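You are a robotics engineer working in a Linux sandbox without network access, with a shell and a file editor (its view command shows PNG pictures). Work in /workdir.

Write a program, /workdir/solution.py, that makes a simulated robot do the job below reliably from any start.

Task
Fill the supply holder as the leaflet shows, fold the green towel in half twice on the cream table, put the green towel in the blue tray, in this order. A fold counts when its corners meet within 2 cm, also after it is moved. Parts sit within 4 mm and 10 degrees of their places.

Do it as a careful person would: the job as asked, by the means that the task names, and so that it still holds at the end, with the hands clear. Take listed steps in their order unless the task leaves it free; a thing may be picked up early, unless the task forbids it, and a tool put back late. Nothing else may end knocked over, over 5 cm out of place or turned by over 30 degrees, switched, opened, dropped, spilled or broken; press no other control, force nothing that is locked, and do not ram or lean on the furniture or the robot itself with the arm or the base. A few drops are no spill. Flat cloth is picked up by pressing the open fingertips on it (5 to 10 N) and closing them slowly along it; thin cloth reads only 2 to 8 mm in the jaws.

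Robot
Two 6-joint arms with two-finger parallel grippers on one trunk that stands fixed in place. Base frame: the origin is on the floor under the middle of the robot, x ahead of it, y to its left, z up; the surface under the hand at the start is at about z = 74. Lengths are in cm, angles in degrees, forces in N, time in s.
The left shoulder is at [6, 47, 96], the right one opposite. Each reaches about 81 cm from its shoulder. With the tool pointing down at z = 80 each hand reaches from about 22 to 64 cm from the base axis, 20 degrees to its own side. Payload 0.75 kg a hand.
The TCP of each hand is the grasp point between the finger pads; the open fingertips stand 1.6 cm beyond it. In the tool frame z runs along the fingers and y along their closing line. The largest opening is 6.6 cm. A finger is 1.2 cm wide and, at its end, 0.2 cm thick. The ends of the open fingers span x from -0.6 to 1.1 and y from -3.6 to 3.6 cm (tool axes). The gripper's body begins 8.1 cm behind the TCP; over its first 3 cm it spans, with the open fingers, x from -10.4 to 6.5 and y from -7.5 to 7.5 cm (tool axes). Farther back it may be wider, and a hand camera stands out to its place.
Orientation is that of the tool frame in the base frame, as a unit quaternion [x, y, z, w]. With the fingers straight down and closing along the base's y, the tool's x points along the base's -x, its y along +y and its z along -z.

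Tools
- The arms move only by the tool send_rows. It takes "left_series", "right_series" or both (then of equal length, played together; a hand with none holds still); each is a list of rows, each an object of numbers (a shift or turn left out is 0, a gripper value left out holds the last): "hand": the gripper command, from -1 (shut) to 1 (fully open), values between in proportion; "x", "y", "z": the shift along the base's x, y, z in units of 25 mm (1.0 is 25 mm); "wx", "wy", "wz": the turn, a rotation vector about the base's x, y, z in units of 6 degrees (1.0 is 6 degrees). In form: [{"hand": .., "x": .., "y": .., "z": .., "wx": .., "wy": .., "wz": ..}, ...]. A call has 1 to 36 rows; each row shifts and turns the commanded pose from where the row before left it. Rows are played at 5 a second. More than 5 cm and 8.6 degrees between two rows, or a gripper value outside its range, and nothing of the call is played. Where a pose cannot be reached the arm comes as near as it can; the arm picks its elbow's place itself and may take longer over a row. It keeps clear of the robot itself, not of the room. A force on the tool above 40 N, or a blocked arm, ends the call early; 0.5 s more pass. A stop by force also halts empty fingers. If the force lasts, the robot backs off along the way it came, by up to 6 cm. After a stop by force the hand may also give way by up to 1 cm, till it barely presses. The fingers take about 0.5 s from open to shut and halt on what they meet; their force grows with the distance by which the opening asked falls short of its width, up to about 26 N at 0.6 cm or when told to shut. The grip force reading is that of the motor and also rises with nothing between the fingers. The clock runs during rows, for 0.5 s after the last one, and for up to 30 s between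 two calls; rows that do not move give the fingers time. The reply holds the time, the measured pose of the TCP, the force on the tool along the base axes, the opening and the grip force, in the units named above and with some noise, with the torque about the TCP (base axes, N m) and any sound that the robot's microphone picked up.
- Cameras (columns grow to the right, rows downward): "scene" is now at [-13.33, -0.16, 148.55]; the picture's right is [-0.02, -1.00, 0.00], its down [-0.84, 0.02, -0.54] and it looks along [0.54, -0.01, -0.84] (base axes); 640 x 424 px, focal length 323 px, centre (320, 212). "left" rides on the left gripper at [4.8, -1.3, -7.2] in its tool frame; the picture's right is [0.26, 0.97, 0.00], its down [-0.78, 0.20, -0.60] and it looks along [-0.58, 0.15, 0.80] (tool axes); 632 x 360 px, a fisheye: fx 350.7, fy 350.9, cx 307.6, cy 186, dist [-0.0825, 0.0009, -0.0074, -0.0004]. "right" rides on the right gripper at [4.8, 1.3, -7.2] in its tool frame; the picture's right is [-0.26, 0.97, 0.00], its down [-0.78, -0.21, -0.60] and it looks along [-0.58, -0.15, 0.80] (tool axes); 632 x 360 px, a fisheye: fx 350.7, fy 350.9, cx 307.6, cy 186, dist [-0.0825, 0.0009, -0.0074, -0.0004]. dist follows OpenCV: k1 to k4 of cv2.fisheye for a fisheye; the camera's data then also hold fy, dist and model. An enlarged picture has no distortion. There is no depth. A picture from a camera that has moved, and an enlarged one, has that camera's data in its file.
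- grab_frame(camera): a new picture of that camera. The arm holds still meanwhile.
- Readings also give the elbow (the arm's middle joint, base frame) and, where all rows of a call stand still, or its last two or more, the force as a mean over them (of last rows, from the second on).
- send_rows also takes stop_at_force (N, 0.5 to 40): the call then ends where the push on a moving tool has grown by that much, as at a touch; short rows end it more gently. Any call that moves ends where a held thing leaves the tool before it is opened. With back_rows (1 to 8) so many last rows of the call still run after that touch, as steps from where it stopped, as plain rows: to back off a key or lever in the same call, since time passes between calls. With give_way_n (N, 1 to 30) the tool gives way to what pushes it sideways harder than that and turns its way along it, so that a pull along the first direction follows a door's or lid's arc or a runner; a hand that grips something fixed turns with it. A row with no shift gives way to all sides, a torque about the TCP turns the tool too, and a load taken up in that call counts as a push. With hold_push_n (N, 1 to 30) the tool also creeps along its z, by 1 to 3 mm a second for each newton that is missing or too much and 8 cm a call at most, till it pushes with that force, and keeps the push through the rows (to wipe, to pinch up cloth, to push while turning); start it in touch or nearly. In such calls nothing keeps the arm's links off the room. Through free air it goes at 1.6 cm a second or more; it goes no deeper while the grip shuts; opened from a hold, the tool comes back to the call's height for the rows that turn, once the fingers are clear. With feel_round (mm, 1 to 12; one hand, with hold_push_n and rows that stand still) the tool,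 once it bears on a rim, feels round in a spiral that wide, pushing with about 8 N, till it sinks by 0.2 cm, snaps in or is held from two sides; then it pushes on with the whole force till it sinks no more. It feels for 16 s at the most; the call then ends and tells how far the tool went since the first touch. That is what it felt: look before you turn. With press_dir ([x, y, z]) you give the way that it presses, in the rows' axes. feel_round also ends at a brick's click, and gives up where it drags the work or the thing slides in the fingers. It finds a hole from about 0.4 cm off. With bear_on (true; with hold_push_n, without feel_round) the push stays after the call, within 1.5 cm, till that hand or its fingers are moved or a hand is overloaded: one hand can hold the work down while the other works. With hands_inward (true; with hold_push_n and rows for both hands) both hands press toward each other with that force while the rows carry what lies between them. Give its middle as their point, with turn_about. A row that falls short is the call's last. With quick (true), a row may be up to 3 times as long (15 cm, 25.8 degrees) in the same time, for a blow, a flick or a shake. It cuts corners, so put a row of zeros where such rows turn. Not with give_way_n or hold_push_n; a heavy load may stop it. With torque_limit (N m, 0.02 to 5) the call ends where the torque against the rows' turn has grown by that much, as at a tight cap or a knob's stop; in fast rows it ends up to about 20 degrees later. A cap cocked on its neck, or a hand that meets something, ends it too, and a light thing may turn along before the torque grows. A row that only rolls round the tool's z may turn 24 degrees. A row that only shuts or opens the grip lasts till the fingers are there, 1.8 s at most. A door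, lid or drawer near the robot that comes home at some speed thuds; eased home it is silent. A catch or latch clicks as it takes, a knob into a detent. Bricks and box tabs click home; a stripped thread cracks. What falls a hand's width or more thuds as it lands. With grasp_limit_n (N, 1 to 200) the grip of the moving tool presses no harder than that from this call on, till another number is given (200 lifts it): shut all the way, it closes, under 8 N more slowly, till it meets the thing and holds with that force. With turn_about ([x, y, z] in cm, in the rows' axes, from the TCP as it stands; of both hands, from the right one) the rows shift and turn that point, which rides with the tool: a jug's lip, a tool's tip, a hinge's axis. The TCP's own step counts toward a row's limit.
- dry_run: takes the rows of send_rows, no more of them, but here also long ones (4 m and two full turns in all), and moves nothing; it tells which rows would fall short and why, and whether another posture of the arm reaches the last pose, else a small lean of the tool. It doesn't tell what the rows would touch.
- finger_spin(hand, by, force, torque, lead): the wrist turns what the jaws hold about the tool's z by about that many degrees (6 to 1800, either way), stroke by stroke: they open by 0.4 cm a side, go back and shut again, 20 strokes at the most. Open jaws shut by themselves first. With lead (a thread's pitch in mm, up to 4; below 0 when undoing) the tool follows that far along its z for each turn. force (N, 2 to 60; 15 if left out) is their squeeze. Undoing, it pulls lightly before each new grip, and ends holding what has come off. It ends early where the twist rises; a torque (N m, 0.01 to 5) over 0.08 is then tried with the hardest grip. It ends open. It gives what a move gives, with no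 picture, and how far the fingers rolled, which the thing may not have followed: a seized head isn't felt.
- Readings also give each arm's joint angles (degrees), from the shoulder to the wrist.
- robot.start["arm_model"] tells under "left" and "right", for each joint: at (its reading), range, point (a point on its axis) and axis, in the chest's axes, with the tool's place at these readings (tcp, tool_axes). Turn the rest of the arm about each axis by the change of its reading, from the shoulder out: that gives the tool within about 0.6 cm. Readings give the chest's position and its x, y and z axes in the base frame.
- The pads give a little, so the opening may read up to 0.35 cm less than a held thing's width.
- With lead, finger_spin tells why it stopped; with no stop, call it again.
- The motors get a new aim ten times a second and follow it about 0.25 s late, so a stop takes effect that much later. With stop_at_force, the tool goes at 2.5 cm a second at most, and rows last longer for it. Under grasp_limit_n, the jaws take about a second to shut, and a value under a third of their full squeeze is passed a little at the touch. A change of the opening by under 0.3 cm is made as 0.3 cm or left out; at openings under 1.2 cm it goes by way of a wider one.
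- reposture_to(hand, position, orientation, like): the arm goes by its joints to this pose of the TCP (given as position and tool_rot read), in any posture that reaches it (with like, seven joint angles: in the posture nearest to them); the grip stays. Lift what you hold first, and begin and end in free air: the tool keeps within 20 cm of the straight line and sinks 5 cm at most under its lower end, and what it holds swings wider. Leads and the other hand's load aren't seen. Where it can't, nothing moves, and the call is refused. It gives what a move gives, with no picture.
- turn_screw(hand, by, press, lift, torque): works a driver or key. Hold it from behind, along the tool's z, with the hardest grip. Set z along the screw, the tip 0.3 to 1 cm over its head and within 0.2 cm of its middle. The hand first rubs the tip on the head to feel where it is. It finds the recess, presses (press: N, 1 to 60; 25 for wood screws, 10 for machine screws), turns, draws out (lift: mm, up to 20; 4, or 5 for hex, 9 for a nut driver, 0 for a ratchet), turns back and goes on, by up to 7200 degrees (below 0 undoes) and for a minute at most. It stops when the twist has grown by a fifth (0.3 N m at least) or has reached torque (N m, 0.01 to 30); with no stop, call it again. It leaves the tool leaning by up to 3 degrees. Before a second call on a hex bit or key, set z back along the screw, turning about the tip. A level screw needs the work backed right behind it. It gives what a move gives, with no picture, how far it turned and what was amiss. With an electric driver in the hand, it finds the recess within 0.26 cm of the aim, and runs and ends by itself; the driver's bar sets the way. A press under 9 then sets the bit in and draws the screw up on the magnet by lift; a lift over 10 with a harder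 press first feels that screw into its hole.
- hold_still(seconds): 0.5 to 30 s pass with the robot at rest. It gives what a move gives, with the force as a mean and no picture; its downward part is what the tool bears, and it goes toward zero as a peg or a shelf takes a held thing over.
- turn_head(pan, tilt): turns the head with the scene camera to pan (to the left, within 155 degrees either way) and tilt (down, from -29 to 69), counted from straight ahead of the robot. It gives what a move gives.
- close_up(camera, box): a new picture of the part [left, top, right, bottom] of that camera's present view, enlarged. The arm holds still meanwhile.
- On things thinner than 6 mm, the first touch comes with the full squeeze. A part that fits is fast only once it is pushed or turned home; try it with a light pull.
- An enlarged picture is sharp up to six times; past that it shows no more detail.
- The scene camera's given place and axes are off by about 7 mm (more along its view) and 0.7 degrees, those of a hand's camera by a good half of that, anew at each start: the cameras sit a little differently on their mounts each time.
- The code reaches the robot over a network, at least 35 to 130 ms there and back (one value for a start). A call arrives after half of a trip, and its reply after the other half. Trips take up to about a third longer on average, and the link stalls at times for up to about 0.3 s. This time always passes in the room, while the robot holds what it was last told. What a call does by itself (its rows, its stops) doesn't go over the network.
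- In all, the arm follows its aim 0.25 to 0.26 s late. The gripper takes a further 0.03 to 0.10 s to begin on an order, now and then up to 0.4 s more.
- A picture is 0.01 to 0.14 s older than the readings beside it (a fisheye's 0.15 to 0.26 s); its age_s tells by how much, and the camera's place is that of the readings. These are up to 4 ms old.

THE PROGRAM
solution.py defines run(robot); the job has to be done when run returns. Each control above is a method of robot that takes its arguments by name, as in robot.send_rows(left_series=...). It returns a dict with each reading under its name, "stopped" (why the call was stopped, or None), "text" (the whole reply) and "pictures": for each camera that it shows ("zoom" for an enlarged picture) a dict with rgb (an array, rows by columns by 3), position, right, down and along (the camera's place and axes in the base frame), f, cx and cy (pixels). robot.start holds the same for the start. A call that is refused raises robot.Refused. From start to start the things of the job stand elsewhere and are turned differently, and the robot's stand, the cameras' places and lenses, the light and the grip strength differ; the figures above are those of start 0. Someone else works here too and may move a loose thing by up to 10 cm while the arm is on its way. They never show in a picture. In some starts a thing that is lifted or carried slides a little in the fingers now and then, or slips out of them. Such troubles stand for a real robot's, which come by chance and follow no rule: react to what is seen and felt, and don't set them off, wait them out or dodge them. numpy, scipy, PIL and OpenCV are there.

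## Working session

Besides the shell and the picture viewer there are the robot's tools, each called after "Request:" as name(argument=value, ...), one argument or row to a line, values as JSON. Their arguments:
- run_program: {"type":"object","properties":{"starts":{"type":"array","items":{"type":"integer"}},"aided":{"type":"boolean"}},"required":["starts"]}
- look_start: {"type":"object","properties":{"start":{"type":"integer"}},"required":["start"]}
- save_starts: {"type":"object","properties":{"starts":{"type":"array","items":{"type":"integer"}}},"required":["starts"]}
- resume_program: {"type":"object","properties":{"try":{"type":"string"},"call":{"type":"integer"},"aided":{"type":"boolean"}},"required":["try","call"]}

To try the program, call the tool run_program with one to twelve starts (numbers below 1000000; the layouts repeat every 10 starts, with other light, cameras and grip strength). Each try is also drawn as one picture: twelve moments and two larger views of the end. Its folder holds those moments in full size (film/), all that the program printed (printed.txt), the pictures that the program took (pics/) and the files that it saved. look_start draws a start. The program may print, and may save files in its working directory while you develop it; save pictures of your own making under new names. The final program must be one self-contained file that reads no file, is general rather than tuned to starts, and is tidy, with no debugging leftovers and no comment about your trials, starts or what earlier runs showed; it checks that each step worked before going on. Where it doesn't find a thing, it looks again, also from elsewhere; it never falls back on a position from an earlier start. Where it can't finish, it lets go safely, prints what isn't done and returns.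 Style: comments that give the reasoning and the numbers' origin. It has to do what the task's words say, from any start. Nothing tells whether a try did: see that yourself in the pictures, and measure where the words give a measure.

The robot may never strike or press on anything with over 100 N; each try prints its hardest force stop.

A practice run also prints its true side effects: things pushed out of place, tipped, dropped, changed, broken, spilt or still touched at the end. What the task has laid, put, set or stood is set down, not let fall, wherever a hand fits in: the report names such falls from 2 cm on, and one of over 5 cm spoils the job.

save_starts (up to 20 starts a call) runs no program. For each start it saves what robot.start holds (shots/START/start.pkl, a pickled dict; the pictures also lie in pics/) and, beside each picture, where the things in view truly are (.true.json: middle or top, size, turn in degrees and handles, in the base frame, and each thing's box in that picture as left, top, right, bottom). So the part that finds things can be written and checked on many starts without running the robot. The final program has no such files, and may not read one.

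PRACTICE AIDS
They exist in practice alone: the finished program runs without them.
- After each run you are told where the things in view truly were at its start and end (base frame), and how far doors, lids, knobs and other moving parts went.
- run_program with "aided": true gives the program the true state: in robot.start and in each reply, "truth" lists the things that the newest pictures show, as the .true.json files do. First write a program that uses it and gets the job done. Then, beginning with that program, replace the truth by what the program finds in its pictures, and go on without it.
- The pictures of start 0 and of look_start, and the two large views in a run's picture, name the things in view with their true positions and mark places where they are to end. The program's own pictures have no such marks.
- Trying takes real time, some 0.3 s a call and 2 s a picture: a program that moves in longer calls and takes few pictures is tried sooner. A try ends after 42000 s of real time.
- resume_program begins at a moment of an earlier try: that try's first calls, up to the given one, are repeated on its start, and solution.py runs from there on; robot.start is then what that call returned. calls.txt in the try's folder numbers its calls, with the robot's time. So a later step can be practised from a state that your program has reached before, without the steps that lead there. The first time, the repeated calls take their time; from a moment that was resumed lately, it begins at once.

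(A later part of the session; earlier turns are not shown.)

```bash
cd /workdir; cat src/50_fill.py src/40_survey.py
```

```text
# ---------------------------------------------------------------- filling the holder

PAD = np.array([0.12, 0.0, 0.7])   # the middle of the finger pads, tool axes
GRIP = 20                          # N: holds the parts against the push into their seats and spares the bottle


class Filler:
    """Puts the parts into the holder with the left hand."""

    def __init__(self, rig, holder, leaflet, seats):
        self.rig, self.arm, self.holder, self.leaflet, self.seats = rig, rig.left, holder, leaflet, seats
        self.parts = {}      # by name, where last seen
        self.seated = set()

    def seat(self, part):
        """Where the part's foot belongs."""
        return self.holder.world([*self.seats[part.name][:2], Holder.FLOOR])

    def others(self, part):
        return [p for name, p in self.parts.items() if name != part.name]

    def survey(self):
        """Find the parts on the table, with the hands parked."""
        view = self.rig.zoom(self.holder.pos + block([-26, -16, 0], [16, 24, 6]))
        feet = area(self.holder.pos, 28, TABLE)
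        feet = feet[view.inside(view.project(feet))]
        for part in PARTS:
            if part.name not in self.seated:
                found = locate(view, part, feet)
                log(part.name,found and found.pos) #DEV
                if found:
                    self.parts[part.name] = found
                else:
                    self.parts.pop(part.name, None)

    def calibrate(self):
        """Learn the left arm's error: roughly from the towel's checks, then from the holder itself."""
        self.survey()
        first_sighting(self.arm, look_for(self.rig, find_towel, "the towel"))
        self.arm.go((self.holder.world([0, 0, 12]), tool(0, 10)))
        if not sight_thing(self.arm, self.arm.look(), self.holder, 1.4, list(self.parts.values())):
            raise Setback("the left hand's camera does not recognise the holder")

    @staticmethod
    def grip_height(part):
        """Of the pads over the part's foot: the fingertips have to stay above the rail when it is in a pocket."""
        return 1.9 if part.name.endswith("spool") else 2.7

    @staticmethod
    def opening(part):
        return min(2 * part.radius + 2.0, 6.5)

    def grasp_pose(self, part, foot, axes):
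        return foot + UP * self.grip_height(part) - axes @ PAD, axes

    @staticmethod
    def clearance(pose, points, obstacles):
        return min(thing.distance(pose[0] + points @ pose[1].T).min() for thing in obstacles)

    def plans(self, part):
        """Tool axes for picking the part up and for setting it down, the roomiest pairs first.

        Both have the same lean, so that the part stays upright; a lean also gives reach.
        """
        obstacles, found = self.others(part) + [self.holder, self.leaflet], []
        front = heading(self.holder.axes[:, 0])
        for lean in (10, 15, 20, 25, 0):
            choices = []
            for foot, opening, yaws in ((part.pos, self.opening(part), range(-100, 101, 10)),
                                        (self.seat(part), 2 * part.radius + 0.9, range(-40, 41, 10))):
                poses = {yaw: self.grasp_pose(part, foot, tool(front + yaw, lean)) for yaw in yaws}
                choices.append([(min(self.clearance(pose, hand_points(opening), obstacles), 1.0) - 0.004 * abs(yaw), pose[1])
                                for yaw, pose in poses.items() if self.arm.reaches(pose[0] + UP * 5, pose[1])])
            found += [(min(a, b) + 0.3 * (a + b) - 0.01 * abs(lean - 10), pick, place)
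                      for (a, pick), (b, place) in itertools.product(*choices)]
        found.sort(key=lambda plan: -plan[0])
        log('plans',[(round(s,2),rotvec(a@DOWN.T).round(),rotvec(b@DOWN.T).round()) for s,a,b in found[:1]]) #DEV
        return [plan[1:] for plan in found]

    def travel(self, pos, axes, held=None, opening=None):
        """Up, across and down, no higher than is needed to clear the things on the way by 1.5 cm."""
        now, now_axes = self.arm.pose()
        points, obstacles = hand_points(opening or self.arm.width), list(self.parts.values())
        if held:
            points = np.vstack([points, held.world(ring([0, 0, 0], held.radius, 1.0)[:, :3]), held.pos])
            obstacles = self.others(held)
        turn, shares = rotvec(axes @ now_axes.T), np.linspace(0, 1, int(norm(pos - now)) + 4)
        way = np.vstack([at(now + t * (pos - now), 0) + points @ (rot(t * turn) @ now_axes).T for t in shares])
        height = min(now[2], pos[2])
        while min(thing.distance(way + UP * height).min() for thing in obstacles + [self.holder]) < 1.5:
            height += 0.5
        stopped = self.arm.go((at(now, max(height, now[2])), now_axes), (at(pos, max(height, pos[2])), axes), (pos, axes),
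                              speed=17, opening=opening)
        log(' travel',round(height-TABLE,1),self.arm.pose()[0]-pos,stopped) #DEV
        self.check_grip(held)
        if norm(self.arm.pose()[0] - pos) > 2:   # the high corner of the way was just out of reach
            self.arm.go((pos, axes), speed=10)

    def check_grip(self, held):
        if held and abs(self.arm.width - 2 * held.radius) > 0.8:
            raise Setback(f"the {held.name} is not in the fingers")

    def sight_held(self, view, held):
        """The held part in tool axes, from a hand picture; None if it doesn't show where it should."""
        part = held.posed(view.tcp + view.tool @ held.pos, view.tool @ held.axes)
        mask = finger_mask(self.arm, view, 5)
        pivot = part.world([0, 0, self.grip_height(part)])
        change, share = align(view, part, [3, 3, 0, 0.3, 0.3, 0.3], (20, 14, 9, 6, 4, 3, 2), pivot, others=[self.holder], mask=mask)
        part = part.moved(change, pivot)
        log(' held',change,round(share,2),part.axes[:,2]) #DEV
        return part.posed(view.tool.T @ (part.pos - view.tcp), view.tool.T @ part.axes)

    def in_room(self, held):
        tcp, axes = self.arm.pose()
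        return held.posed(tcp + axes @ held.pos, axes @ held.axes)

    def hover(self, part):
        """Get the open hand over the part, following it if it has been moved. Returns it as seen from there
        and the tool axes for picking it up and for setting it down."""
        for _ in range(3):
            pick, place = self.plans(part)[0]
            above = at(self.grasp_pose(part, part.pos, pick)[0], TABLE + part.height + 3.5)
            self.travel(above, pick, opening=self.opening(part))
            view = self.arm.look()
            mask = finger_mask(self.arm, view)
            seen = locate(view, part, area(part.pos, 11, TABLE), self.others(part) + [self.holder], mask, lift=0.4)
            log(' seen',seen and seen.pos-part.pos) #DEV
            keep(view,[seen or part],[],mask) #DEV
            if seen is None:
                break
            if norm(seen.pos - part.pos) < 1.5:
                return seen, pick, place
            part = self.parts[part.name] = seen.levelled()
        raise Setback(f"the {part.name} is no longer where it was")

    def pick(self, part):
        """Take the part up; returns it in tool axes, and the tool axes for setting it down."""
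        arm = self.arm
        seen, pick, place = self.hover(part)
        pos, _ = self.grasp_pose(part, seen.pos, pick)
        arm.go((at(pos, arm.pose()[0][2] - 1), pick), (pos + UP, pick), speed=10)
        arm.go((pos, pick), speed=5)
        miss = pos - arm.pose()[0]
        log(' at',miss) #DEV
        if norm(miss[:2]) > 0.2:
            arm.nudge(PAD, miss)
        tcp, axes = arm.pose()
        arm.grip(0, rows=5, grasp_limit_n=GRIP)
        log(' grip',arm.width,arm.pose()[0]-pos) #DEV
        held = seen.posed(axes.T @ (seen.pos - tcp) * [1, 0, 1], axes.T)
        self.check_grip(held)
        return held, place

    def sight(self, held):
        view = self.arm.look()
        held = self.sight_held(view, held)
        sight_thing(self.arm, view, self.holder, 0.6, self.others(held) + [self.in_room(held)])
        log(' foot',self.in_room(held).pos-self.seat(held),'true',tfoot(self.rig,held)) #DEV
        return held

    def lower(self, held, rim):
        """Steer the part down into its seat in small steps, till it bears on something.

        The seats leave 0.17 cm of room a side. The arm is soft, so the push is gentle as long as the command
        is no more than 0.6 cm ahead of the part; on the rim, it then drops in as soon as it is steered right.
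        """
        seat, ahead, stalls = self.seat(held), 0.0, 0
        for _ in range(22):
            miss = self.in_room(held).pos - seat
            over, off = miss[2] - rim, norm(miss[:2])
            if over > 0.7:
                down = over - 0.4
            elif over > -0.3:
                down = 0.3 if off < 0.12 + 0.3 * max(over, 0) or over < 0.1 else 0.0
            else:
                down = np.clip(miss[2] + 0.2, 0.3, 0.6)
            down = min(down, max(0.6 - ahead, 0) if over < 0.15 else 9)
            stalls += ahead > 0.45
            log('   step',miss,round(down,2),round(ahead,2),self.arm.reading('force')) #DEV
            if miss[2] < 0.1 or stalls > (0 if miss[2] < 0.4 else 4):
                return
            self.arm.nudge(held.pos, -miss * (0.8 if off > 0.06 else 0), down)
            self.check_grip(held)
            sunk = miss[2] - (self.in_room(held).pos - seat)[2]
            ahead = max(ahead + down - sunk, 0) if over - sunk < 0.15 else 0.0

    def place(self, held, axes):
        arm, seat = self.arm, self.seat(held)
        rim = (Holder.PEG_TOP if held.name.endswith("spool") else Holder.RAIL_TOP) - Holder.FLOOR
        self.travel(seat + UP * (rim + 1.7) - axes @ held.pos, axes, held)
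        held = self.sight(held)
        for _ in range(5):
            part = self.in_room(held)
            if norm((part.pos - seat)[:2]) > 0.8 or part.axes[2, 2] < 0.997 or part.pos[2] < seat[2] + rim + 0.3:
                tcp, now = arm.pose()
                axes = rot(np.degrees(np.cross(part.axes[:, 2], UP))) @ now
                pos = seat + UP * (rim + 1.0) - axes @ held.pos
                arm.go((at(tcp, pos[2] + 0.8), now), (pos + 0.8 * UP, axes), (pos, axes), speed=6)
                held = self.sight(held)
            self.lower(held, rim)
            held = self.sight(held)
            if self.in_room(held).pos[2] < seat[2] + 0.4:
                break
            log(' RETRY') #DEV
        arm.grip(2 * held.radius + 0.9, rows=3)
        tcp, now = arm.pose()
        arm.go((tcp + UP * (held.height - self.grip_height(held) + 2.5), now), speed=10)
        self.parts[held.name] = held.posed(seat, np.eye(3))
        self.seated.add(held.name)

    def fetch(self, part, fresh):
        if next(fresh, True):
            self.survey()
        if part.name not in self.parts:
            raise Setback(f"cannot find the {part.name}")
        self.place(*self.pick(self.parts[part.name]))

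    def fill(self):
        for part in PARTS:
            log('==',part.name) #DEV
            persist(self.rig, self.fetch, part, iter([False]), tries=4)
        self.rig.withdraw()
        view = self.rig.zoom(self.holder.world(block([-2, -12, 0], [14, 12, 8])))
        for part in PARTS:
            seen = locate(view, part, area(self.seat(part), 2, self.seat(part)[2]), self.others(part) + [self.holder])
            log('CHECK',part.name,seen and seen.pos-self.seat(part),tfoot(self.rig,part)) #DEV

# ---------------------------------------------------------------- finding the things

WORK_AREA = ([15, -65], [100, 65])                # the table top as far as the arms reach, and some more
OVERVIEW = [[22, 56, TABLE], [22, -50, TABLE], [90, 60, TABLE + 14], [90, -50, TABLE]]
HEAD_VIEWS = [(5, 50), (20, 46), (-10, 54)]       # pan and tilt; the first shows all of WORK_AREA
TOWEL_SIZE = np.array([28.0, 40.0])               # flat, along x and y (measured in the scene camera's pictures)


class Leaflet(Solid):
    """The leaflet as an obstacle: a sheet of 43 by 29 cm that leans back by at least 15 degrees."""

    def __init__(self, left, right):
        """From the lower corners of its last drawing; its foot ends 1.7 cm before and beside the right one."""
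        along = unit(left - right)
        back = np.cross(along, UP)
        super().__init__(at(right - 1.7 * (along + back), TABLE), np.column_stack([back, along, UP]) @ rot([0, 15, 0]))

    def gap(self, points):
        return box_gap(points, [0, 0, -5], [20, 43, 29])


def block(low, high):
    """The eight corners of a box."""
    return np.array(list(itertools.product(*zip(low, high))), float)


def rectangles(view, colour, z, size):
    """Patches of a colour that might be a level rectangle of this size (long, short), the likeliest first:
    the middle of each, and axes with x along its long side."""
    plan, found = Plan(*WORK_AREA, 0.3, z), []
    for contour in blobs(plan.draw(view, colour_map(view, colour)) > 0.4, close=2, least=0.4 * np.prod(size) / 0.09):
        middle, sides, angle = cv2.minAreaRect(contour)
        misfit = norm(np.log(np.sort(sides)[::-1] * plan.cell / size)) + 1 - cv2.contourArea(contour) / np.prod(sides)
        yaw = angle + (90 if sides[1] > sides[0] else 0)
        found.append((misfit, at(plan.place(middle), TABLE), rot([0, 0, (yaw + 90) % 180 - 90])))
    return [f[1:] for f in sorted(found, key=lambda f: f[0]) if f[0] < 1.0]


def fit_in_scene(view, thing):
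    """The thing moved to where a scene picture shows it, and the share of its edges found there.

    Its known size tells its distance, so its height over the table shows the camera's own error.
    """
    start = rough_shift(view, thing, 1.6)
    change, share = align(view, thing, [0.5, 0.5, 6, 2, 2, 1.5], (12, 8, 6, 4, 3, 2), start=start)
    return thing.moved(change, thing.pos), share


def find_holder(rig, overview):
    size = [Holder.WIDTH, Holder.DEPTH]
    for middle, _ in rectangles(overview, "wood", TABLE + 1, size)[:3]:
        view = rig.zoom(middle + block([-11, -15, 0], [11, 15, 4]))
        for middle, axes in rectangles(view, "wood", TABLE + 1, size)[:1]:
            ways = [axes @ rot([0, 0, turn]) for turn in (90, -90)]
            holder, share = max((fit_in_scene(view, Holder(middle - way[:, 0] * size[1] / 2, way)) for way in ways),
                                key=lambda fit: fit[1])
            if share > 0.5:
                return holder
    return None


def find_tray(rig, overview):
    for middle, _ in rectangles(overview, "blue", TABLE + 2, 2 * Tray.HALF + 1)[:2]:
        view = rig.zoom(middle + block([-19, -16, 0], [19, 16, 4]))
        for middle, axes in rectangles(view, "blue", TABLE + 2, 2 * Tray.HALF + 1)[:1]:
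            tray, share = fit_in_scene(view, Tray(middle, axes))
            if share > 0.4:
                return tray
    return None


def find_table_edge(rig, overview):
    """x of the table's near edge in front of the robot, or of as much of it as the robot's stand lets be seen."""
    plan = Plan([15, -22], [60, 22], 0.25, TABLE)
    top = cv2.morphologyEx((plan.draw(overview, colour_map(overview, "cream")) > 0.5).astype(np.uint8), cv2.MORPH_OPEN, disc(1))
    return plan.low[0] + plan.cell * np.percentile(top.argmax(1)[top.any(1)], 30) if top.any() else None


def read_panel(view, contour):
    """If the patch is the leaflet's drawing of the filled holder from above: which part is at which seat,
    and the leaflet."""
    hull = cv2.convexHull(contour)
    corners = cv2.approxPolyDP(hull, 0.04 * cv2.arcLength(hull, True), True)[:, 0].astype(np.float32)
    if len(corners) != 4 or cv2.contourArea(corners) < 0.85 * cv2.contourArea(hull):
        return None
    corners = corners[[np.argmax(corners @ way) for way in ([-1, 1], [1, 1], [1, -1], [-1, -1])]]
    half, depth = Holder.WIDTH / 2, Holder.DEPTH   # the drawing has the pockets at the bottom, the pegs at the top
    to_picture = cv2.getPerspectiveTransform(np.float32([[0, half], [0, -half], [depth, -half], [depth, half]]), corners)
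    seats = Holder.PEGS + Holder.POCKETS
    match = np.zeros((len(PARTS), len(seats)))
    for (i, part), (j, seat) in itertools.product(enumerate(PARTS), enumerate(seats)):
        on_peg = j < len(Holder.PEGS)
        if on_peg == part.name.endswith("spool") and (on_peg or part.radius < seat[2]):
            circle = ring([*seat[:2], 0], 0.3 if part.top_radius < 1 else 0.72 * part.radius)[:, :2]
            uv = cv2.perspectiveTransform(circle[None].astype(np.float32), to_picture)[0]
            shade = sample(colour_map(view, part.colour), uv)
            if part.colour == "orange":   # the bottle's white shoulder is larger than its cap, and not like wood
                uv = cv2.perspectiveTransform(ring([*seat[:2], 0], 1.15)[None, :, :2].astype(np.float32), to_picture)[0]
                shade = np.minimum(sample(colour_map(view, "white") + colour_map(view, "cream"), uv), 1)
            match[i, j] = shade.mean()
    chosen = linear_sum_assignment(-match)
    if np.sort(match[chosen])[1] < 0.4 or match[chosen].min() == 0:   # five clear ones also settle the sixth
        return None
    return {PARTS[i].name: seats[j] for i, j in zip(*chosen)}, Leaflet(*view.on_plane(corners[:2], TABLE + 2.3))


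def find_leaflet(rig, overview):
    """The seat of each part as the leaflet shows it, and the leaflet itself; None if it cannot be read."""
    def drawings(view, least):
        for contour in blobs(colour_map(view, "wood") > 0.3, close=1, least=least):
            shape = filled(cv2.convexHull(contour), view.rgb.shape)
            size = np.sqrt(shape.sum())
            around = cv2.dilate(shape, disc(0.15 * size + 1)) > cv2.dilate(shape, disc(0.05 * size))
            if colour_map(view, "white")[around].mean() > 0.4:
                yield contour

    found = list(drawings(overview, 60))
    if not found:
        return None
    view = rig.zoom(overview.on_plane(np.vstack(found), TABLE), margin=18)
    pixels = view.rgb.reshape(-1, 3)
    view.maps["table"] = np.median(pixels[pixels.min(1) > np.median(pixels.min(1))], axis=0) * CREAM / PAPER
    return next(filter(None, (read_panel(view, contour) for contour in drawings(view, 1000))), None)


class Towel:
    """The towel as a scene picture shows it from above: its green pattern, its outline, and the outline's
    corners (near left, near right, far right, far left)."""

    def __init__(self, view, rough):
        self.view, self.plan = view, Plan(rough.min(0) - 12, rough.max(0) + 12, 0.1, TABLE + 0.1)
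        self.pattern = self.plan.draw(view, greenness(view.rgb))
        checks = filled(blobs(self.pattern > 0.05, close=10)[0], self.plan.shape)
        # Its pale stripes reach up to 0.7 cm beyond the green checks, and are a tenth greener than the table.
        top = blur(self.plan.draw(view, view.rgb), 0.8) + 2
        tint = np.log(top[..., 1] / top[..., 0])
        bare = self.plan.draw(view, colour_map(view, "cream")) * (1 - cv2.dilate(checks, disc(9)))
        tint -= blur(tint * bare, 20) / (blur(bare, 20) + 1e-6)
        cloth = checks | (tint > 0.06) & (top.min(2) > 30) & cv2.dilate(checks, disc(7))
        self.outline = self.plan.place(blobs(cv2.morphologyEx(cloth, cv2.MORPH_OPEN, disc(1)), close=10)[0])
        self.middle = (self.outline.min(0) + self.outline.max(0)) / 2
        angle = cv2.minAreaRect(self.outline[:, :2].astype(np.float32))[2]
        self.axes = rot([0, 0, (angle + 45) % 90 - 45])
        ways = np.array([[-1, 1, 0], [-1, -1, 0], [1, -1, 0], [1, 1, 0]]) @ self.axes.T
        self.corners = self.outline[np.argmax(self.outline @ ways.T, axis=0)]
        self.size = np.ptp(np.percentile(self.outline @ self.axes, [8, 92], axis=0), axis=0)[:2]

    def edge(self, point, way, half=1.2):
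        """Where a path 2 * half wide through point, going that way, leaves the towel."""
        offsets = self.outline - at(point, self.plan.z)
        along = offsets[np.abs(offsets @ np.cross(UP, way)) < half] @ way
        return at(point, TABLE) + way * along.max()


def find_towel(rig, overview):
    plan = Plan(*WORK_AREA, 0.3, TABLE)
    for contour in blobs(plan.draw(overview, colour_map(overview, "green")) > 0.4, close=4, least=60 / 0.09)[:1]:
        rough = plan.place(contour)
        return Towel(rig.zoom(block(rough.min(0) - [3, 3, 0], rough.max(0) + [3, 3, 2])), rough)
    return None


def look_for(rig, finder, what, overview=None):
    """Run a finder on a picture of the table; failing that, clear the view and try with the head turned."""
    found = finder(rig, overview or rig.zoom(OVERVIEW))
    for head in HEAD_VIEWS if found is None else ():
        rig.park()
        rig.aim_head(*head)
        found = finder(rig, rig.zoom(OVERVIEW))
        if found is not None:
            if head != HEAD_VIEWS[0]:
                rig.aim_head(*HEAD_VIEWS[0])
            break
    if found is None:
        raise Trouble(f"cannot find {what}")
    return found


def level_scene(rig, holder, tray, eye):
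    """Correct the scene camera, along its view and about the forward axis, so that both things stand on the table."""
    places = np.array([holder.world([Holder.DEPTH / 2, 0, 0]), tray.pos])
    along = unit(SCENE_PIVOT - eye)
    slopes = np.c_[np.radians(places[:, 1] - SCENE_PIVOT[1]), [along[2]] * 2]
    roll, shift = np.linalg.solve(slopes.T @ slopes + np.diag([0.1, 0.02]), slopes.T @ (TABLE - places[:, 2]))
    rig.scene_error = np.r_[roll, 0, 0, shift * along]
    return [thing.moved(rig.scene_error, SCENE_PIVOT).levelled() for thing in (holder, tray)]


def locate(view, part, feet, others=(), mask=None, lift=0.0):
    """The part standing at the best of these places, or None. lift is how far its height may be off."""
    part = part.posed(part.pos, np.eye(3))
    foot, score = best_foot(view, part, feet, mask)
    if score < 0.55:
        return None
    part = part.posed(foot, np.eye(3))
    pixels = view.focal[0] / norm(foot - view.pos)   # per cm
    reaches = [max(k * pixels, 2) for k in (0.4, 0.25, 0.15, 0.08, 0.05)]
    change, share = align(view, part, [0, 0, 0, 0.5, 0.5, lift], reaches, others=others, mask=mask)
    return part.moved(change, foot) if share > 0.35 else None


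def area(middle, half, z, cell=0.5):
    """A list of places on a level grid round middle."""
    return Plan(middle[:2] - half, middle[:2] + half + cell, cell, z).points.reshape(-1, 3)
```

```bash
cd /workdir; cat dev/exp54.py; cat dev/mock.py; cat dev/t4.py
```

```text
import os
def claim(name,n):
    for i in range(n):
        try: os.mkdir(f'/tmp/claim_{name}_{i}'); return i
        except FileExistsError: pass
        except OSError: break
    return int.from_bytes(os.urandom(2),'big')%n
def run(robot):
    global P
    P=dict(dict(pin=4.6,wind=0.2,lean=30,z=(8,8,6.5,6.5,6),off=0.3,jig=0,tilt=0.5),**VARS[claim(NAME,len(VARS))]); log('VAR',P)
    rig,c=loadcal(robot); self=Folder.__new__(Folder); self.rig,self.arms=rig,(rig.left,rig.right)
    arm,guide=rig.right,rig.left
    tray=look_for(rig,find_tray,'the tray').levelled(); square=tool(heading(tray.axes[:,0]))
    pack=self.find(TOWEL_SIZE/2,'folded twice'); ahead,left=pack.axes.T[:2]
    spot = pack.corners[0] + 1.8 * ahead - 2.2 * left
    leaning = guide.reachable(spot, 0, rot([-20, 0, 0]) @ DOWN)[1]
    guide.go(([32, 38, 98], DOWN), tips(spot, 12, leaning), tips(spot - left, 5, leaning), speed=17, opening=0)
    self.touch_down({guide: (spot, leaning)}, None, hold_push_n=8)
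    end = pack.edge(pack.middle + P['off'] * ahead, -left)
    along, start = tray.local(end + P['pin'] * left)[:2]
    lean,z=P['lean'],P['z']
    lift = [(start, 2.5, min(12,lean)), (start - 1, 5.5, 0.6 * lean), (start - 3, z[0], 0.9 * lean), (10, z[1], lean)]
    def over(y, z, lean): return tips(tray.world([along, y, 0]), z, rot([-lean, 0, 0]) @ rot([0, -back, 0]) @ square)
    for back in range(0, 30, 2):
        if all(arm.reaches(*over(*point)) for point in lift): break
    self.sweep(pack, end, left, rot([0, -back, 0]) @ tool(heading(ahead)), P['pin'], P['tilt'], P['wind'])
    along = tray.local(arm.fingertips())[0]
    if P['jig']:
        arm.go(over(start-0.2,1.6,8),speed=5); arm.grip(P['jig']); arm.go(over(start-0.6,2.2,8),speed=5); arm.grip(0); snap(rig,'jigged',pack.middle,15)
    guide.go(tips(spot, 5, leaning), tips(spot + 10 * LEFT, 14, leaning), speed=17)
    snap(rig,'freed',pack.middle,15)
    self.carry({arm: [over(*point) for point in lift]}, speed=8)
    snap(rig,'lifted',tray.pos+20*LEFT,17)
    for name,y,h in (('m1',4,z[2]),('m2',-2,z[3]),('in',-7.5,z[4])):
        self.carry({arm: [over(y,h,lean)]}, speed=10)
        snap(rig,name,tray.pos+8*LEFT,17)
"""Smoke test of solution.py's cloth steps with a kinematic dummy robot (no physics)."""
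import pickle,os,copy,sys,numpy as np
from scipy.spatial.transform import Rotation as Ro
src=open('/workdir/solution.py').read(); start=pickle.load(open('/workdir/shots/1/start.pkl','rb'))
os.makedirs('/tmp/mock',exist_ok=True); os.chdir('/tmp/mock')
G={'__name__':'sol'}; exec(compile(src,'solution.py','exec'),G)
class Robot:
    class Refused(Exception): pass
    def __init__(s):
        s.start=start; s.st={k:copy.deepcopy(v) for k,v in start.items() if k!='pictures'}; s.n=0
        s.st['truth']=[dict(name='green towel',own_corners=np.zeros((4,3)).tolist(),top_z=75,lies_open=1),dict(name='blue tray',centre=[45,-33,75])]
    def reply(s,**k): s.n+=1; return dict(s.st,stopped=None,text='',**k)
    def send_rows(s,left_series=None,right_series=None,**o):
        for side,rows in (('left',left_series),('right',right_series)):
            if rows is None: continue
            assert 1<=len(rows)<=36,len(rows)
            for r in rows:
                d=np.array([r.get(k,0) for k in 'xyz'])*2.5; w=np.array([r.get(k,0) for k in('wx','wy','wz')])*6
                assert np.isfinite(d).all() and np.linalg.norm(d)<=5 and np.linalg.norm(w)<=8.6,(d,w)
                s.st[side+'_position']=(s.st[side+'_position']+d).tolist()
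                s.st[side+'_tool_rot']=(Ro.from_rotvec(np.radians(w))*Ro.from_quat(s.st[side+'_tool_rot'])).as_quat().tolist()
                if 'hand' in r: assert -1<=r['hand']<=1; s.st[side+'_grip_width']=max(0.6,(r['hand']+1)*3.3)
        return s.reply()
    def dry_run(s,**k): return s.reply()
    def hold_still(s,**k): return s.reply()
    def turn_head(s,**k): return s.reply()
    def grab_frame(s,camera): return s.reply(pictures={camera:start['pictures'][camera]})
    def close_up(s,camera,box): return s.reply(pictures={'zoom':start['pictures'][camera]})
real=G['Folder'].find
G['Folder'].find=lambda self,size,what,*a,**k: G['look_for'](self.rig,G['find_towel'],'towel')
G['sight_towel']=G['sight_thing']=lambda *a,**k: True
G['first_sighting']=G['check_unmoved']=lambda *a,**k: None
G['Arm'].rows=lambda self,steps:[G['row'](s) for s in steps]
G['Folder'].check_stowed=lambda s: None
def survey(rig):
    rig.aim_head(0,55); ov=rig.zoom(G['OVERVIEW']); tray=G['look_for'](rig,G['find_tray'],'tray')
    class F:
        def __init__(s): s.arm,s.rig=rig.left,rig
        def calibrate(s): pass
        def fill(s): pass
    return F(),G['Folder'](rig,30,tray)
G['survey']=survey
r=Robot(); G['run'](r); print('mock ok, calls',r.n)
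import glob,re,sys,numpy as np
def C(l):
    m=re.search(r'\+(\[\[.*\]\]) max (\S+) top (\S+)(?: (\S+))?',l); return (np.array(eval(m.group(1))),m.group(2),m.group(3),m.group(4)) if m else None
f=lambda c:' '.join('%4.1f'%v for v in c)
for n in sys.argv[1:]:
  for d in sorted(glob.glob(f'runs/{n}_*')):
    L=open(d+'/log.txt').read().split('\n'); g=lambda p,k=0:([l for l in L if p in l] or [''])[k]
    print(d[5:8],d[-3:],re.sub(r".*VAR |[{}' ]",'',g('VAR')),re.sub(r'.*w (\S+) tilt \S+ (in \S+).*',r'\2',g('SW level',-1)),re.sub(r'.*w (\S+) tilt \S+ in (\S+).*',r'>\2 w \1',g('SW end',-1)),*[re.sub(r'.*(SETBACK|TROUBLE)',r'\1',l)[:70] for l in L if 'SETBACK' in l or 'TROUBLE' in l])
    for name,l in [('fold',g('SEEN folded twice'))]+[(k,g('SNAP '+k,-1)) for k in(('freed','lifted','in','unrolled','dropped','drawn','END') if len(sys.argv)==2 else ('END',))]:
        s=C(l)
        if s and name in ('fold','freed','lifted','in','dropped','drawn','END'): print('   %-8s %s, %s, %s =%s'%(name,f(s[0][0]),f(s[0][1]),f(s[0][2][:2]),s[1]),s[3] if name!='fold' else '',s[2] if name=='END' else '')
    print('   ',*[re.sub(r'.*(TRAY|gap)',r'\1',l)[:34] for l in L if 'TRAY' in l or ' gap' in l])
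```

```bash
cd /workdir; cat src/10_geometry.py src/30_calib.py; sed -n 1,140p src/15_things.py
```

```text
import copy
import itertools

import cv2
import numpy as np
from scipy.optimize import least_squares, linear_sum_assignment
from scipy.spatial.transform import Rotation

TABLE = 74.0                       # height of the table top (task text)
AHEAD, LEFT, UP = np.eye(3)
DOWN = np.diag([-1.0, 1.0, -1.0])  # fingers straight down, closing along y
TIP = 1.6                          # open fingertips beyond the TCP (task text)
FULL = 6.6                         # the largest opening (task text)


class Trouble(Exception):
    """A step did not work and cannot be mended."""


class Setback(Exception):
    """An attempt did not work; the hand is empty and free to try again."""


# ---------------------------------------------------------------- geometry

def rot(degrees):
    """Rotation matrix of a rotation vector in degrees."""
    return Rotation.from_rotvec(np.asarray(degrees, float), degrees=True).as_matrix()


def rotvec(matrix):
    return Rotation.from_matrix(matrix).as_rotvec(degrees=True)


def unit(v):
    v = np.asarray(v, float)
    return v / (np.linalg.norm(v, axis=-1, keepdims=True) + 1e-12)


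def norm(v):
    return np.linalg.norm(v, axis=-1)


def heading(v):
    return np.degrees(np.arctan2(v[1], v[0]))


def at(xy, z):
    """The point(s) xy at height z."""
    xy = np.asarray(xy, float)[..., :2]
    return np.concatenate([xy, np.full(xy.shape[:-1] + (1,), float(z))], axis=-1)


def sample(image, uv, outside=0):
    """Bilinear look-up of an image at an array of pixel places."""
    flat = np.nan_to_num(np.asarray(uv, np.float32).reshape(-1, 2), nan=-9).clip(-9, 30000)
    rows = np.pad(flat, ((0, -len(flat) % 1024), (0, 0))).reshape(-1, 1024, 2)  # remap limits its width
    out = cv2.remap(image, rows, None, cv2.INTER_LINEAR, borderValue=(outside,) * 3)
    return out.reshape((-1,) + image.shape[2:])[:len(flat)].reshape(np.shape(uv)[:-1] + image.shape[2:])


def blur(image, sigma):
    return cv2.GaussianBlur(image.astype(np.float32), (0, 0), sigma)


def disc(radius):
    size = 2 * int(round(radius)) + 1
    return cv2.getStructuringElement(cv2.MORPH_ELLIPSE, (size, size))


class View:
    """A picture with its camera (pinhole or fisheye)."""

    def __init__(self, picture):
        self.rgb = np.ascontiguousarray(picture["rgb"], np.uint8)
        self.pos = np.array(picture["position"], float)
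        u, _, vt = np.linalg.svd(np.column_stack([picture[k] for k in ("right", "down", "along")]))
        self.axes = u @ vt
        self.focal = np.array([picture["f"], picture.get("fy", picture["f"])], float)
        self.centre = np.array([picture["cx"], picture["cy"]], float)
        self.size = np.array(self.rgb.shape[1::-1])
        self.dist = np.array(picture["dist"], float) if picture.get("model") == "fisheye" else None
        self.maps = {}  # colour maps, made when first needed

    def _bend(self, angle):
        return angle * (1 + sum(k * angle ** (2 * i + 2) for i, k in enumerate(self.dist)))

    def project(self, points):
        c = (np.asarray(points, float) - self.pos) @ self.axes
        if self.dist is None:
            return self.centre + self.focal * c[..., :2] / np.maximum(c[..., 2:], 1e-3)
        r = norm(c[..., :2])[..., None] + 1e-9
        angle = np.minimum(np.arctan2(r, c[..., 2:]), 1.3)  # the lens model folds back beyond this
        return self.centre + self.focal * c[..., :2] * self._bend(angle) / r

    def rays(self, uv):
        m = (np.asarray(uv, float) - self.centre) / self.focal
        if self.dist is None:
            return unit(at(m, 1)) @ self.axes.T
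        r = norm(m)[..., None] + 1e-9
        angles = np.linspace(0, 1.3, 400)
        angle = np.interp(r, self._bend(angles), angles)
        return np.concatenate([m / r * np.sin(angle), np.cos(angle)], axis=-1) @ self.axes.T

    def on_plane(self, uv, z):
        """Where the pixels' rays meet the level plane at height z."""
        d = self.rays(uv)
        return self.pos + d * (z - self.pos[2]) / np.minimum(d[..., 2:], -1e-3)

    def inside(self, uv, margin=0):
        return np.all((uv >= margin) & (uv <= self.size - 1 - margin), axis=-1)

    def moved(self, change, pivot):
        """This view with its camera turned about pivot (change[:3], degrees) and shifted (change[3:])."""
        view, turn = copy.copy(self), rot(change[:3])
        view.axes = turn @ self.axes
        view.pos = pivot + turn @ (self.pos - pivot) + change[3:]
        return view


class Plan:
    """A square grid over a level rectangle, for looking at the table straight from above."""

    def __init__(self, low, high, cell, z):
        self.low, self.cell, self.z = np.array(low, float)[:2], cell, z
        self.shape = tuple(np.ceil((np.array(high)[:2] - self.low) / cell).astype(int))[::-1]
        self.points = self.place(np.dstack(np.meshgrid(np.arange(self.shape[1]), np.arange(self.shape[0]))))

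    def place(self, ij):
        return at(self.low + np.asarray(ij) * self.cell, self.z)

    def index(self, points):
        return (np.asarray(points)[..., :2] - self.low) / self.cell

    def draw(self, view, image):
        return sample(image, view.project(self.points))

# ---------------------------------------------------------------- where the hands truly are

def greenness(rgb):
    """How far green exceeds both other colours: about 0.16 on the towel's checks, 0 on table and tray."""
    c = blur(rgb, 0.7)
    return np.clip((c[..., 1] - np.maximum(c[..., 0], c[..., 2])) / (c.sum(2) + 30), 0, 1)


def finger_mask(arm, view, margin=9):
    """The pixels of a hand picture that the fingers or the lens's dark corners may hide."""
    mask = np.zeros(view.rgb.shape[:2], np.uint8)
    for rings in finger_rings(arm.width):
        uv = view.project(view.tcp + rings @ view.tool.T)
        for near, far in zip(uv, uv[1:]):
            cv2.fillConvexPoly(mask, cv2.convexHull(np.vstack([near, far]).astype(np.int32)), 1)
    pixels = np.dstack(np.meshgrid(np.arange(view.size[0]), np.arange(view.size[1])))
    return cv2.dilate(mask | (norm(pixels - view.centre) > 312), disc(margin))


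def find_mount(arm, views):
    """The hand camera's true less given place, from where the open fingertips show; None if they don't.

    The views have different backgrounds, so only the black fingers are dark in all of them.
    """
    view = views[-1]
    tips = view.tcp + np.array([[0.6, s * (arm.width / 2 + 0.06), TIP] for s in (-1, 1)]) @ view.tool.T
    value, seen = np.max([blur(v.rgb, 1.0).max(2) for v in views], axis=0), []
    for tip, side in zip(tips, (-1, 1)):
        expected = view.project(tip)
        u, v = view.project(tip + view.tool @ [0.0, side * 0.9, -2.6]).astype(int)  # well inside that finger
        dark = (value < 1.4 * np.percentile(value[v - 15:v + 16, u - 15:u + 16], 40) + 20).astype(np.uint8)
        labels = cv2.connectedComponents(dark & cv2.dilate(cv2.morphologyEx(dark, cv2.MORPH_OPEN, disc(4)), disc(4)))[1]
        finger = np.bincount(labels[v - 15:v + 16, u - 15:u + 16].ravel(), minlength=2)[1:].argmax() + 1
        pixels = np.argwhere(labels == finger)[:, ::-1]
        pixels = pixels[norm(pixels - expected) < 55]
        if len(pixels) < 100:
            return None
        outward = unit(view.project(tip + view.tool @ [0.1, -side * 0.04, 0]) - expected)
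        seen.append(pixels[np.argsort(pixels @ outward)[-3:]].mean(0))
    fit = least_squares(lambda d: (view.project(tips - view.tool @ d) - seen).ravel(), np.zeros(3))
    return fit.x if np.abs(fit.fun).max() < 3 and norm(fit.x) < 1.8 else None


def match_towel(view, mask, plan, pattern, span):
    """Move a hand camera till its picture of the flat towel matches pattern (greenness on plan).

    All turns up to span degrees are tried, since the checks repeat. Returns (correlation, change).
    """
    uv = np.dstack(np.meshgrid(np.arange(6, view.size[0] - 6, 4), np.arange(4, view.size[1] - 4, 4))).reshape(-1, 2)
    uv = uv[(mask[uv[:, 1], uv[:, 0]] == 0) & (view.rays(uv)[:, 2] < -0.55)]
    rays, green, tcp = view.rays(uv), greenness(view.rgb), view.tcp

    def standard(values):
        return (values - values.mean(-1, keepdims=True)) / (values.std(-1, keepdims=True) + 1e-6)

    def hits(change, every):
        turn = rot(change[:3])
        origin, d = tcp + turn @ (view.pos - tcp) + change[3:], rays[::every] @ turn.T
        return plan.index(origin + d * (plan.z - origin[2]) / d[:, 2:])

    def refine(change, reference, seen, every):
        def misfit(x):
            return standard(sample(reference, hits(x, every))) - seen

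        def slopes(x):  # wide differences: the look-up resolves 1/32 pixel only
            return np.column_stack([(misfit(x + e) - misfit(x - e)) / (2 * e.max())
                                    for e in np.diag([0.1] * 3 + [0.03] * 3)])
        fit = least_squares(misfit, change, slopes, loss="soft_l1", f_scale=0.5, max_nfev=25, x_scale=[3] * 3 + [1] * 3)
        return 1 - np.mean(fit.fun ** 2) / 2, fit.x

    coarse, seen = blur(pattern, 0.35 / plan.cell), standard(sample(blur(green, 4), uv[::5]))
    shifts = np.array(list(itertools.product(np.arange(-2, 2.1), repeat=2)))
    candidates = []
    for turn in itertools.product(np.arange(-span, span + 0.1, 2), repeat=3):
        scores = standard(sample(coarse, hits(np.r_[turn, 0, 0, 0], 5) + shifts[:, None] / plan.cell)) @ seen
        candidates.append((scores.max(), np.r_[turn, shifts[scores.argmax()], 0]))
    candidates.sort(key=lambda c: -c[0])
    _, best = max((refine(c, coarse, seen, 5) for _, c in candidates[:8]), key=lambda c: c[0])
    return refine(best, blur(pattern, 0.1 / plan.cell), standard(sample(blur(green, 1), uv)), 1)


def sight_towel(arm, towel):
    """Learn the arm's error here from a hand picture of the flat towel. False if the towel doesn't match."""
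    view = arm.look()
    check_unmoved(arm.rig, towel.view, towel.outline, "green", "towel")
    score, change = match_towel(view, finger_mask(arm, view), towel.plan, towel.pattern, 3 if arm.sightings else 9)
    if score > 0.8:
        arm.correct(change)
    log('sight',arm.side,round(score,2),change) #DEV
    return score > 0.8


def first_sighting(arm, towel):
    """Find the hand camera's mount and then the arm's error, over the middle of the flat towel."""
    views = []
    for ahead, aside in ((-7, 2), (-10, 5), (-10, 12), (-5, 8), (-12, 0)):
        arm.go(arm.reachable(towel.middle + [ahead, arm.sign * aside, 0], 14, DOWN), speed=17, opening=FULL)
        if arm.mount is None:
            views.append(arm.look())
            arm.mount = find_mount(arm, views) if len(views) > 1 else None
            log('mount',arm.side,len(views),arm.mount) #DEV
        if arm.mount is not None and sight_towel(arm, towel):
            return
    if not sight_towel(arm, towel):
        raise Setback(f"the {arm.side} hand's camera does not recognise the towel")


def sight_thing(arm, view, thing, span, others=()):
    """Learn the arm's error here, up to about span cm, from a fixed thing's edges in a hand picture."""
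    mask = finger_mask(arm, view)
    start = rough_shift(view, thing, span, others, mask)
    spread = np.array([1.5, 1.5, 1.5, 0.5, 0.5, 0.4]) * span
    change, share = align(view, thing, spread, (12, 8, 5, 3, 2, 2), view.tcp, start, others, mask)
    log(' thing',type(thing).__name__,change,round(share,2),len(seen_edges(view,thing,others,mask)[0])) #DEV
    keep(view,[thing.moved(change,view.tcp)]+list(others[-1:]),others[:-1],mask) #DEV
    if share > 0.4:
        arm.correct(-change)
    return share > 0.4


def check_unmoved(rig, before, points, colour, name):
    """Someone else may have moved the thing round these points since the scene picture before was taken.
    Its colour then shows where there was none; a hand that is now in the way only hides some of it."""
    plan = Plan(points.min(0) - 2.5, points.max(0) + 2.5, 0.2, TABLE)
    now = rig.zoom(block(plan.points[0, 0], plan.points[-1, -1]))
    was = cv2.dilate(plan.draw(before, colour_map(before, colour)), disc(2)) > 0.1
    new = (plan.draw(now, colour_map(now, colour)) > 0.7) & ~was & before.inside(before.project(plan.points))
    log('  new',name,round(new.sum()*plan.cell**2,1)) #DEV
    if new.sum() * plan.cell ** 2 > 8:
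        raise Setback(f"the {name} has been moved")

# ---------------------------------------------------------------- shapes of the things

class Solid:
    """A rigid thing with a pose; subclasses give its shape in its own axes."""

    def __init__(self, pos, axes=np.eye(3)):
        self.pos, self.axes = np.array(pos, float), axes

    def local(self, points):
        return (points - self.pos) @ self.axes

    def world(self, points):
        return self.pos + np.asarray(points, float) @ self.axes.T

    def posed(self, pos, axes):
        thing = copy.copy(self)
        thing.pos, thing.axes = np.array(pos, float), axes
        return thing

    def moved(self, change, pivot):
        turn = rot(change[:3])
        return self.posed(pivot + turn @ (self.pos - pivot) + change[3:], turn @ self.axes)

    def levelled(self):
        """The thing flat on the table, with the same heading."""
        return self.posed(at(self.pos, TABLE), rot([0, 0, heading(self.axes[:, 0])]))

    def distance(self, points):
        """Signed distance of points from the surface (a lower bound off the corners)."""
        return self.gap(self.local(points))


def box_gap(points, low, high):
    return np.maximum(np.subtract(low, points), points - high).max(-1)


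def line(a, b, step=0.3):
    """Points along an edge, ends left out, each with the edge's direction."""
    a, b = np.array(a, float), np.array(b, float)
    count = max(int(norm(b - a) / step), 1)
    points = a + (np.arange(count)[:, None] + 0.5) / count * (b - a)
    return np.hstack([points, np.tile(unit(b - a), (count, 1))])


def ring(centre, radius, step=0.25):
    a = np.linspace(0, 2 * np.pi, max(int(2 * np.pi * radius / step), 8), endpoint=False)
    out, along = np.c_[np.cos(a), np.sin(a), 0 * a], np.c_[-np.sin(a), np.cos(a), 0 * a]
    return np.hstack([np.array(centre) + radius * out, along])


def flanks(foot, lower, upper, eye):
    """The two outlines, seen from eye, of an upright cone between the rings lower and upper (height, radius)."""
    (z0, r0), (z1, r1) = lower, upper
    towards = eye - at(foot, 0)
    slope = (r1 - r0) / (z1 - z0)
    cosine = (r0 + slope * (towards[2] - z0)) / max(norm(towards[:2]), 1e-6)
    if abs(cosine) >= 1:
        return []
    ways = [rot([0, 0, s * np.degrees(np.arccos(cosine))]) @ unit(at(towards, 0)) for s in (-1, 1)]
    return [line(at(foot, z0) + r0 * way, at(foot, z1) + r1 * way, 0.2) for way in ways]


class Part(Solid):
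    """A round part, its origin in the middle of its foot. Its profile runs from the foot's rim up and then
    in over the top, as (height, radius, colour of the band that ends there)."""

    def __init__(self, name, colour, profile):
        super().__init__(np.zeros(3))
        self.name, self.colour, self.profile = name, colour, profile
        self.height, self.radius = max(p[0] for p in profile), max(p[1] for p in profile)
        self.top_radius = max(p[1] for p in profile if p[0] == self.height)
        self.bands = [(a[:2], b[:2], b[2]) for a, b in zip(profile, profile[1:])]

    def gap(self, points):
        side = [p for a, b, _ in self.bands if b[0] > a[0] for p in (a, b)]
        z = points[..., 2]
        radius = np.interp(z, [p[0] for p in side], [p[1] for p in side])
        return np.maximum(norm(points[..., :2]) - radius, np.maximum(-z, z - self.height))

    def edges(self, eye):
        found = [ring([0, 0, z], r) for z, r, _ in self.profile if r > 0]
        return np.vstack(found + [e for a, b, _ in self.bands if b[0] > a[0] for e in flanks([0, 0], a, b, eye)])

    def patches(self):
        """Sample points of the surface with their normals, areas and colours."""
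        out = []
        for (z0, r0), (z1, r1), colour in self.bands:
            length = np.hypot(z1 - z0, r1 - r0)
            rings = int(np.ceil(length / 0.9)) if colour else 0
            for t in (np.arange(rings) + 0.5) / max(rings, 1):
                z, r = z0 + t * (z1 - z0), r0 + t * (r1 - r0)
                for way in ring([0, 0, 0], 1, 0.6)[:, :3]:
                    normal = (way * (z1 - z0) - UP * (r1 - r0)) / length
                    out.append((way * r + UP * z, normal, r * length / rings, colour))
        return [np.array(column) for column in zip(*out)]


def spool(colour):
    return Part(f"{colour} spool", colour, [(0, 2.2, None), (3.0, 2.2, colour), (3.0, 1.11, colour),
                                            (3.0, 0.69, "white"), (3.0, 0, None)])


# The supplies in the order of the leaflet's steps; sizes as measured in close pictures.
PARTS = [spool("red"), spool("black"), spool("green"),
         Part("glue bottle", "orange", [(0, 1.45, None), (1.5, 1.5, None), (3.94, 1.5, "orange"), (4.58, 1.5, None),
                                        (5.37, 0.8, "white"), (6.06, 0.8, "orange"), (7.8, 0.19, "orange"),
                                        (7.8, 0, None)]),
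         Part("grease pot", "yellow", [(0, 2.07, None), (2.36, 2.14, "black"), (3.3, 2.15, "yellow"), (3.3, 0, "yellow")]),
         Part("fuse jar", "blue", [(0, 1.71, None), (3.22, 1.78, None), (4.2, 1.8, "blue"), (4.2, 0, "blue")])]


class Holder(Solid):
    """The supply holder, its origin at the middle of its front foot edge and x towards its back: a plate
    with a raised rail of three pockets in front and three pegs behind (measured in close pictures)."""

    WIDTH, DEPTH, FLOOR = 20.93, 12.0, 0.8
    RAIL_DEPTH, RAIL_TOP = 5.8, 1.95
    POCKETS = [(2.92, 7.25, 1.62), (2.92, 0, 1.88), (2.92, -7.25, 2.23)]   # x, y, radius; left to right
    PEGS = [(9.25, 7.25, 0.5), (9.25, 0, 0.5), (9.25, -7.25, 0.5)]
    PEG_TOP, PEG_TAPER = 4.21, 0.6

    def gap(self, points):
        half, z = self.WIDTH / 2, points[..., 2]
        plate = box_gap(points, [0, -half, 0], [self.DEPTH, half, self.FLOOR])
        rail = box_gap(points, [0, -half, 0], [self.RAIL_DEPTH, half, self.RAIL_TOP])
        for x, y, r in self.POCKETS:
            rail = np.maximum(rail, r - norm(points[..., :2] - [x, y]))
        pegs = [np.maximum(norm(points[..., :2] - [x, y]) - r, z - self.PEG_TOP) for x, y, r in self.PEGS]
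        return np.min([plate, rail] + pegs, axis=0)

    def edges(self, eye):
        half, back, rail, floor, top = self.WIDTH / 2, self.DEPTH, self.RAIL_DEPTH, self.FLOOR, self.RAIL_TOP
        found = [line([x, -half, z], [x, half, z]) for x, z in ((0, 0), (0, top), (rail, top), (back, floor))]
        for y in (-half, half):
            found += [line([x0, y, z], [x1, y, z]) for x0, x1, z in ((0, rail, top), (rail, back, floor), (0, back, 0))]
        for x, y, r in self.POCKETS:
            found += [ring([x, y, top], r), ring([x, y, floor], r)]
        for x, y, r in self.PEGS:
            found += flanks([x, y], (floor, r), (self.PEG_TOP - self.PEG_TAPER, r), eye) + [ring([x, y, floor], r)]
```

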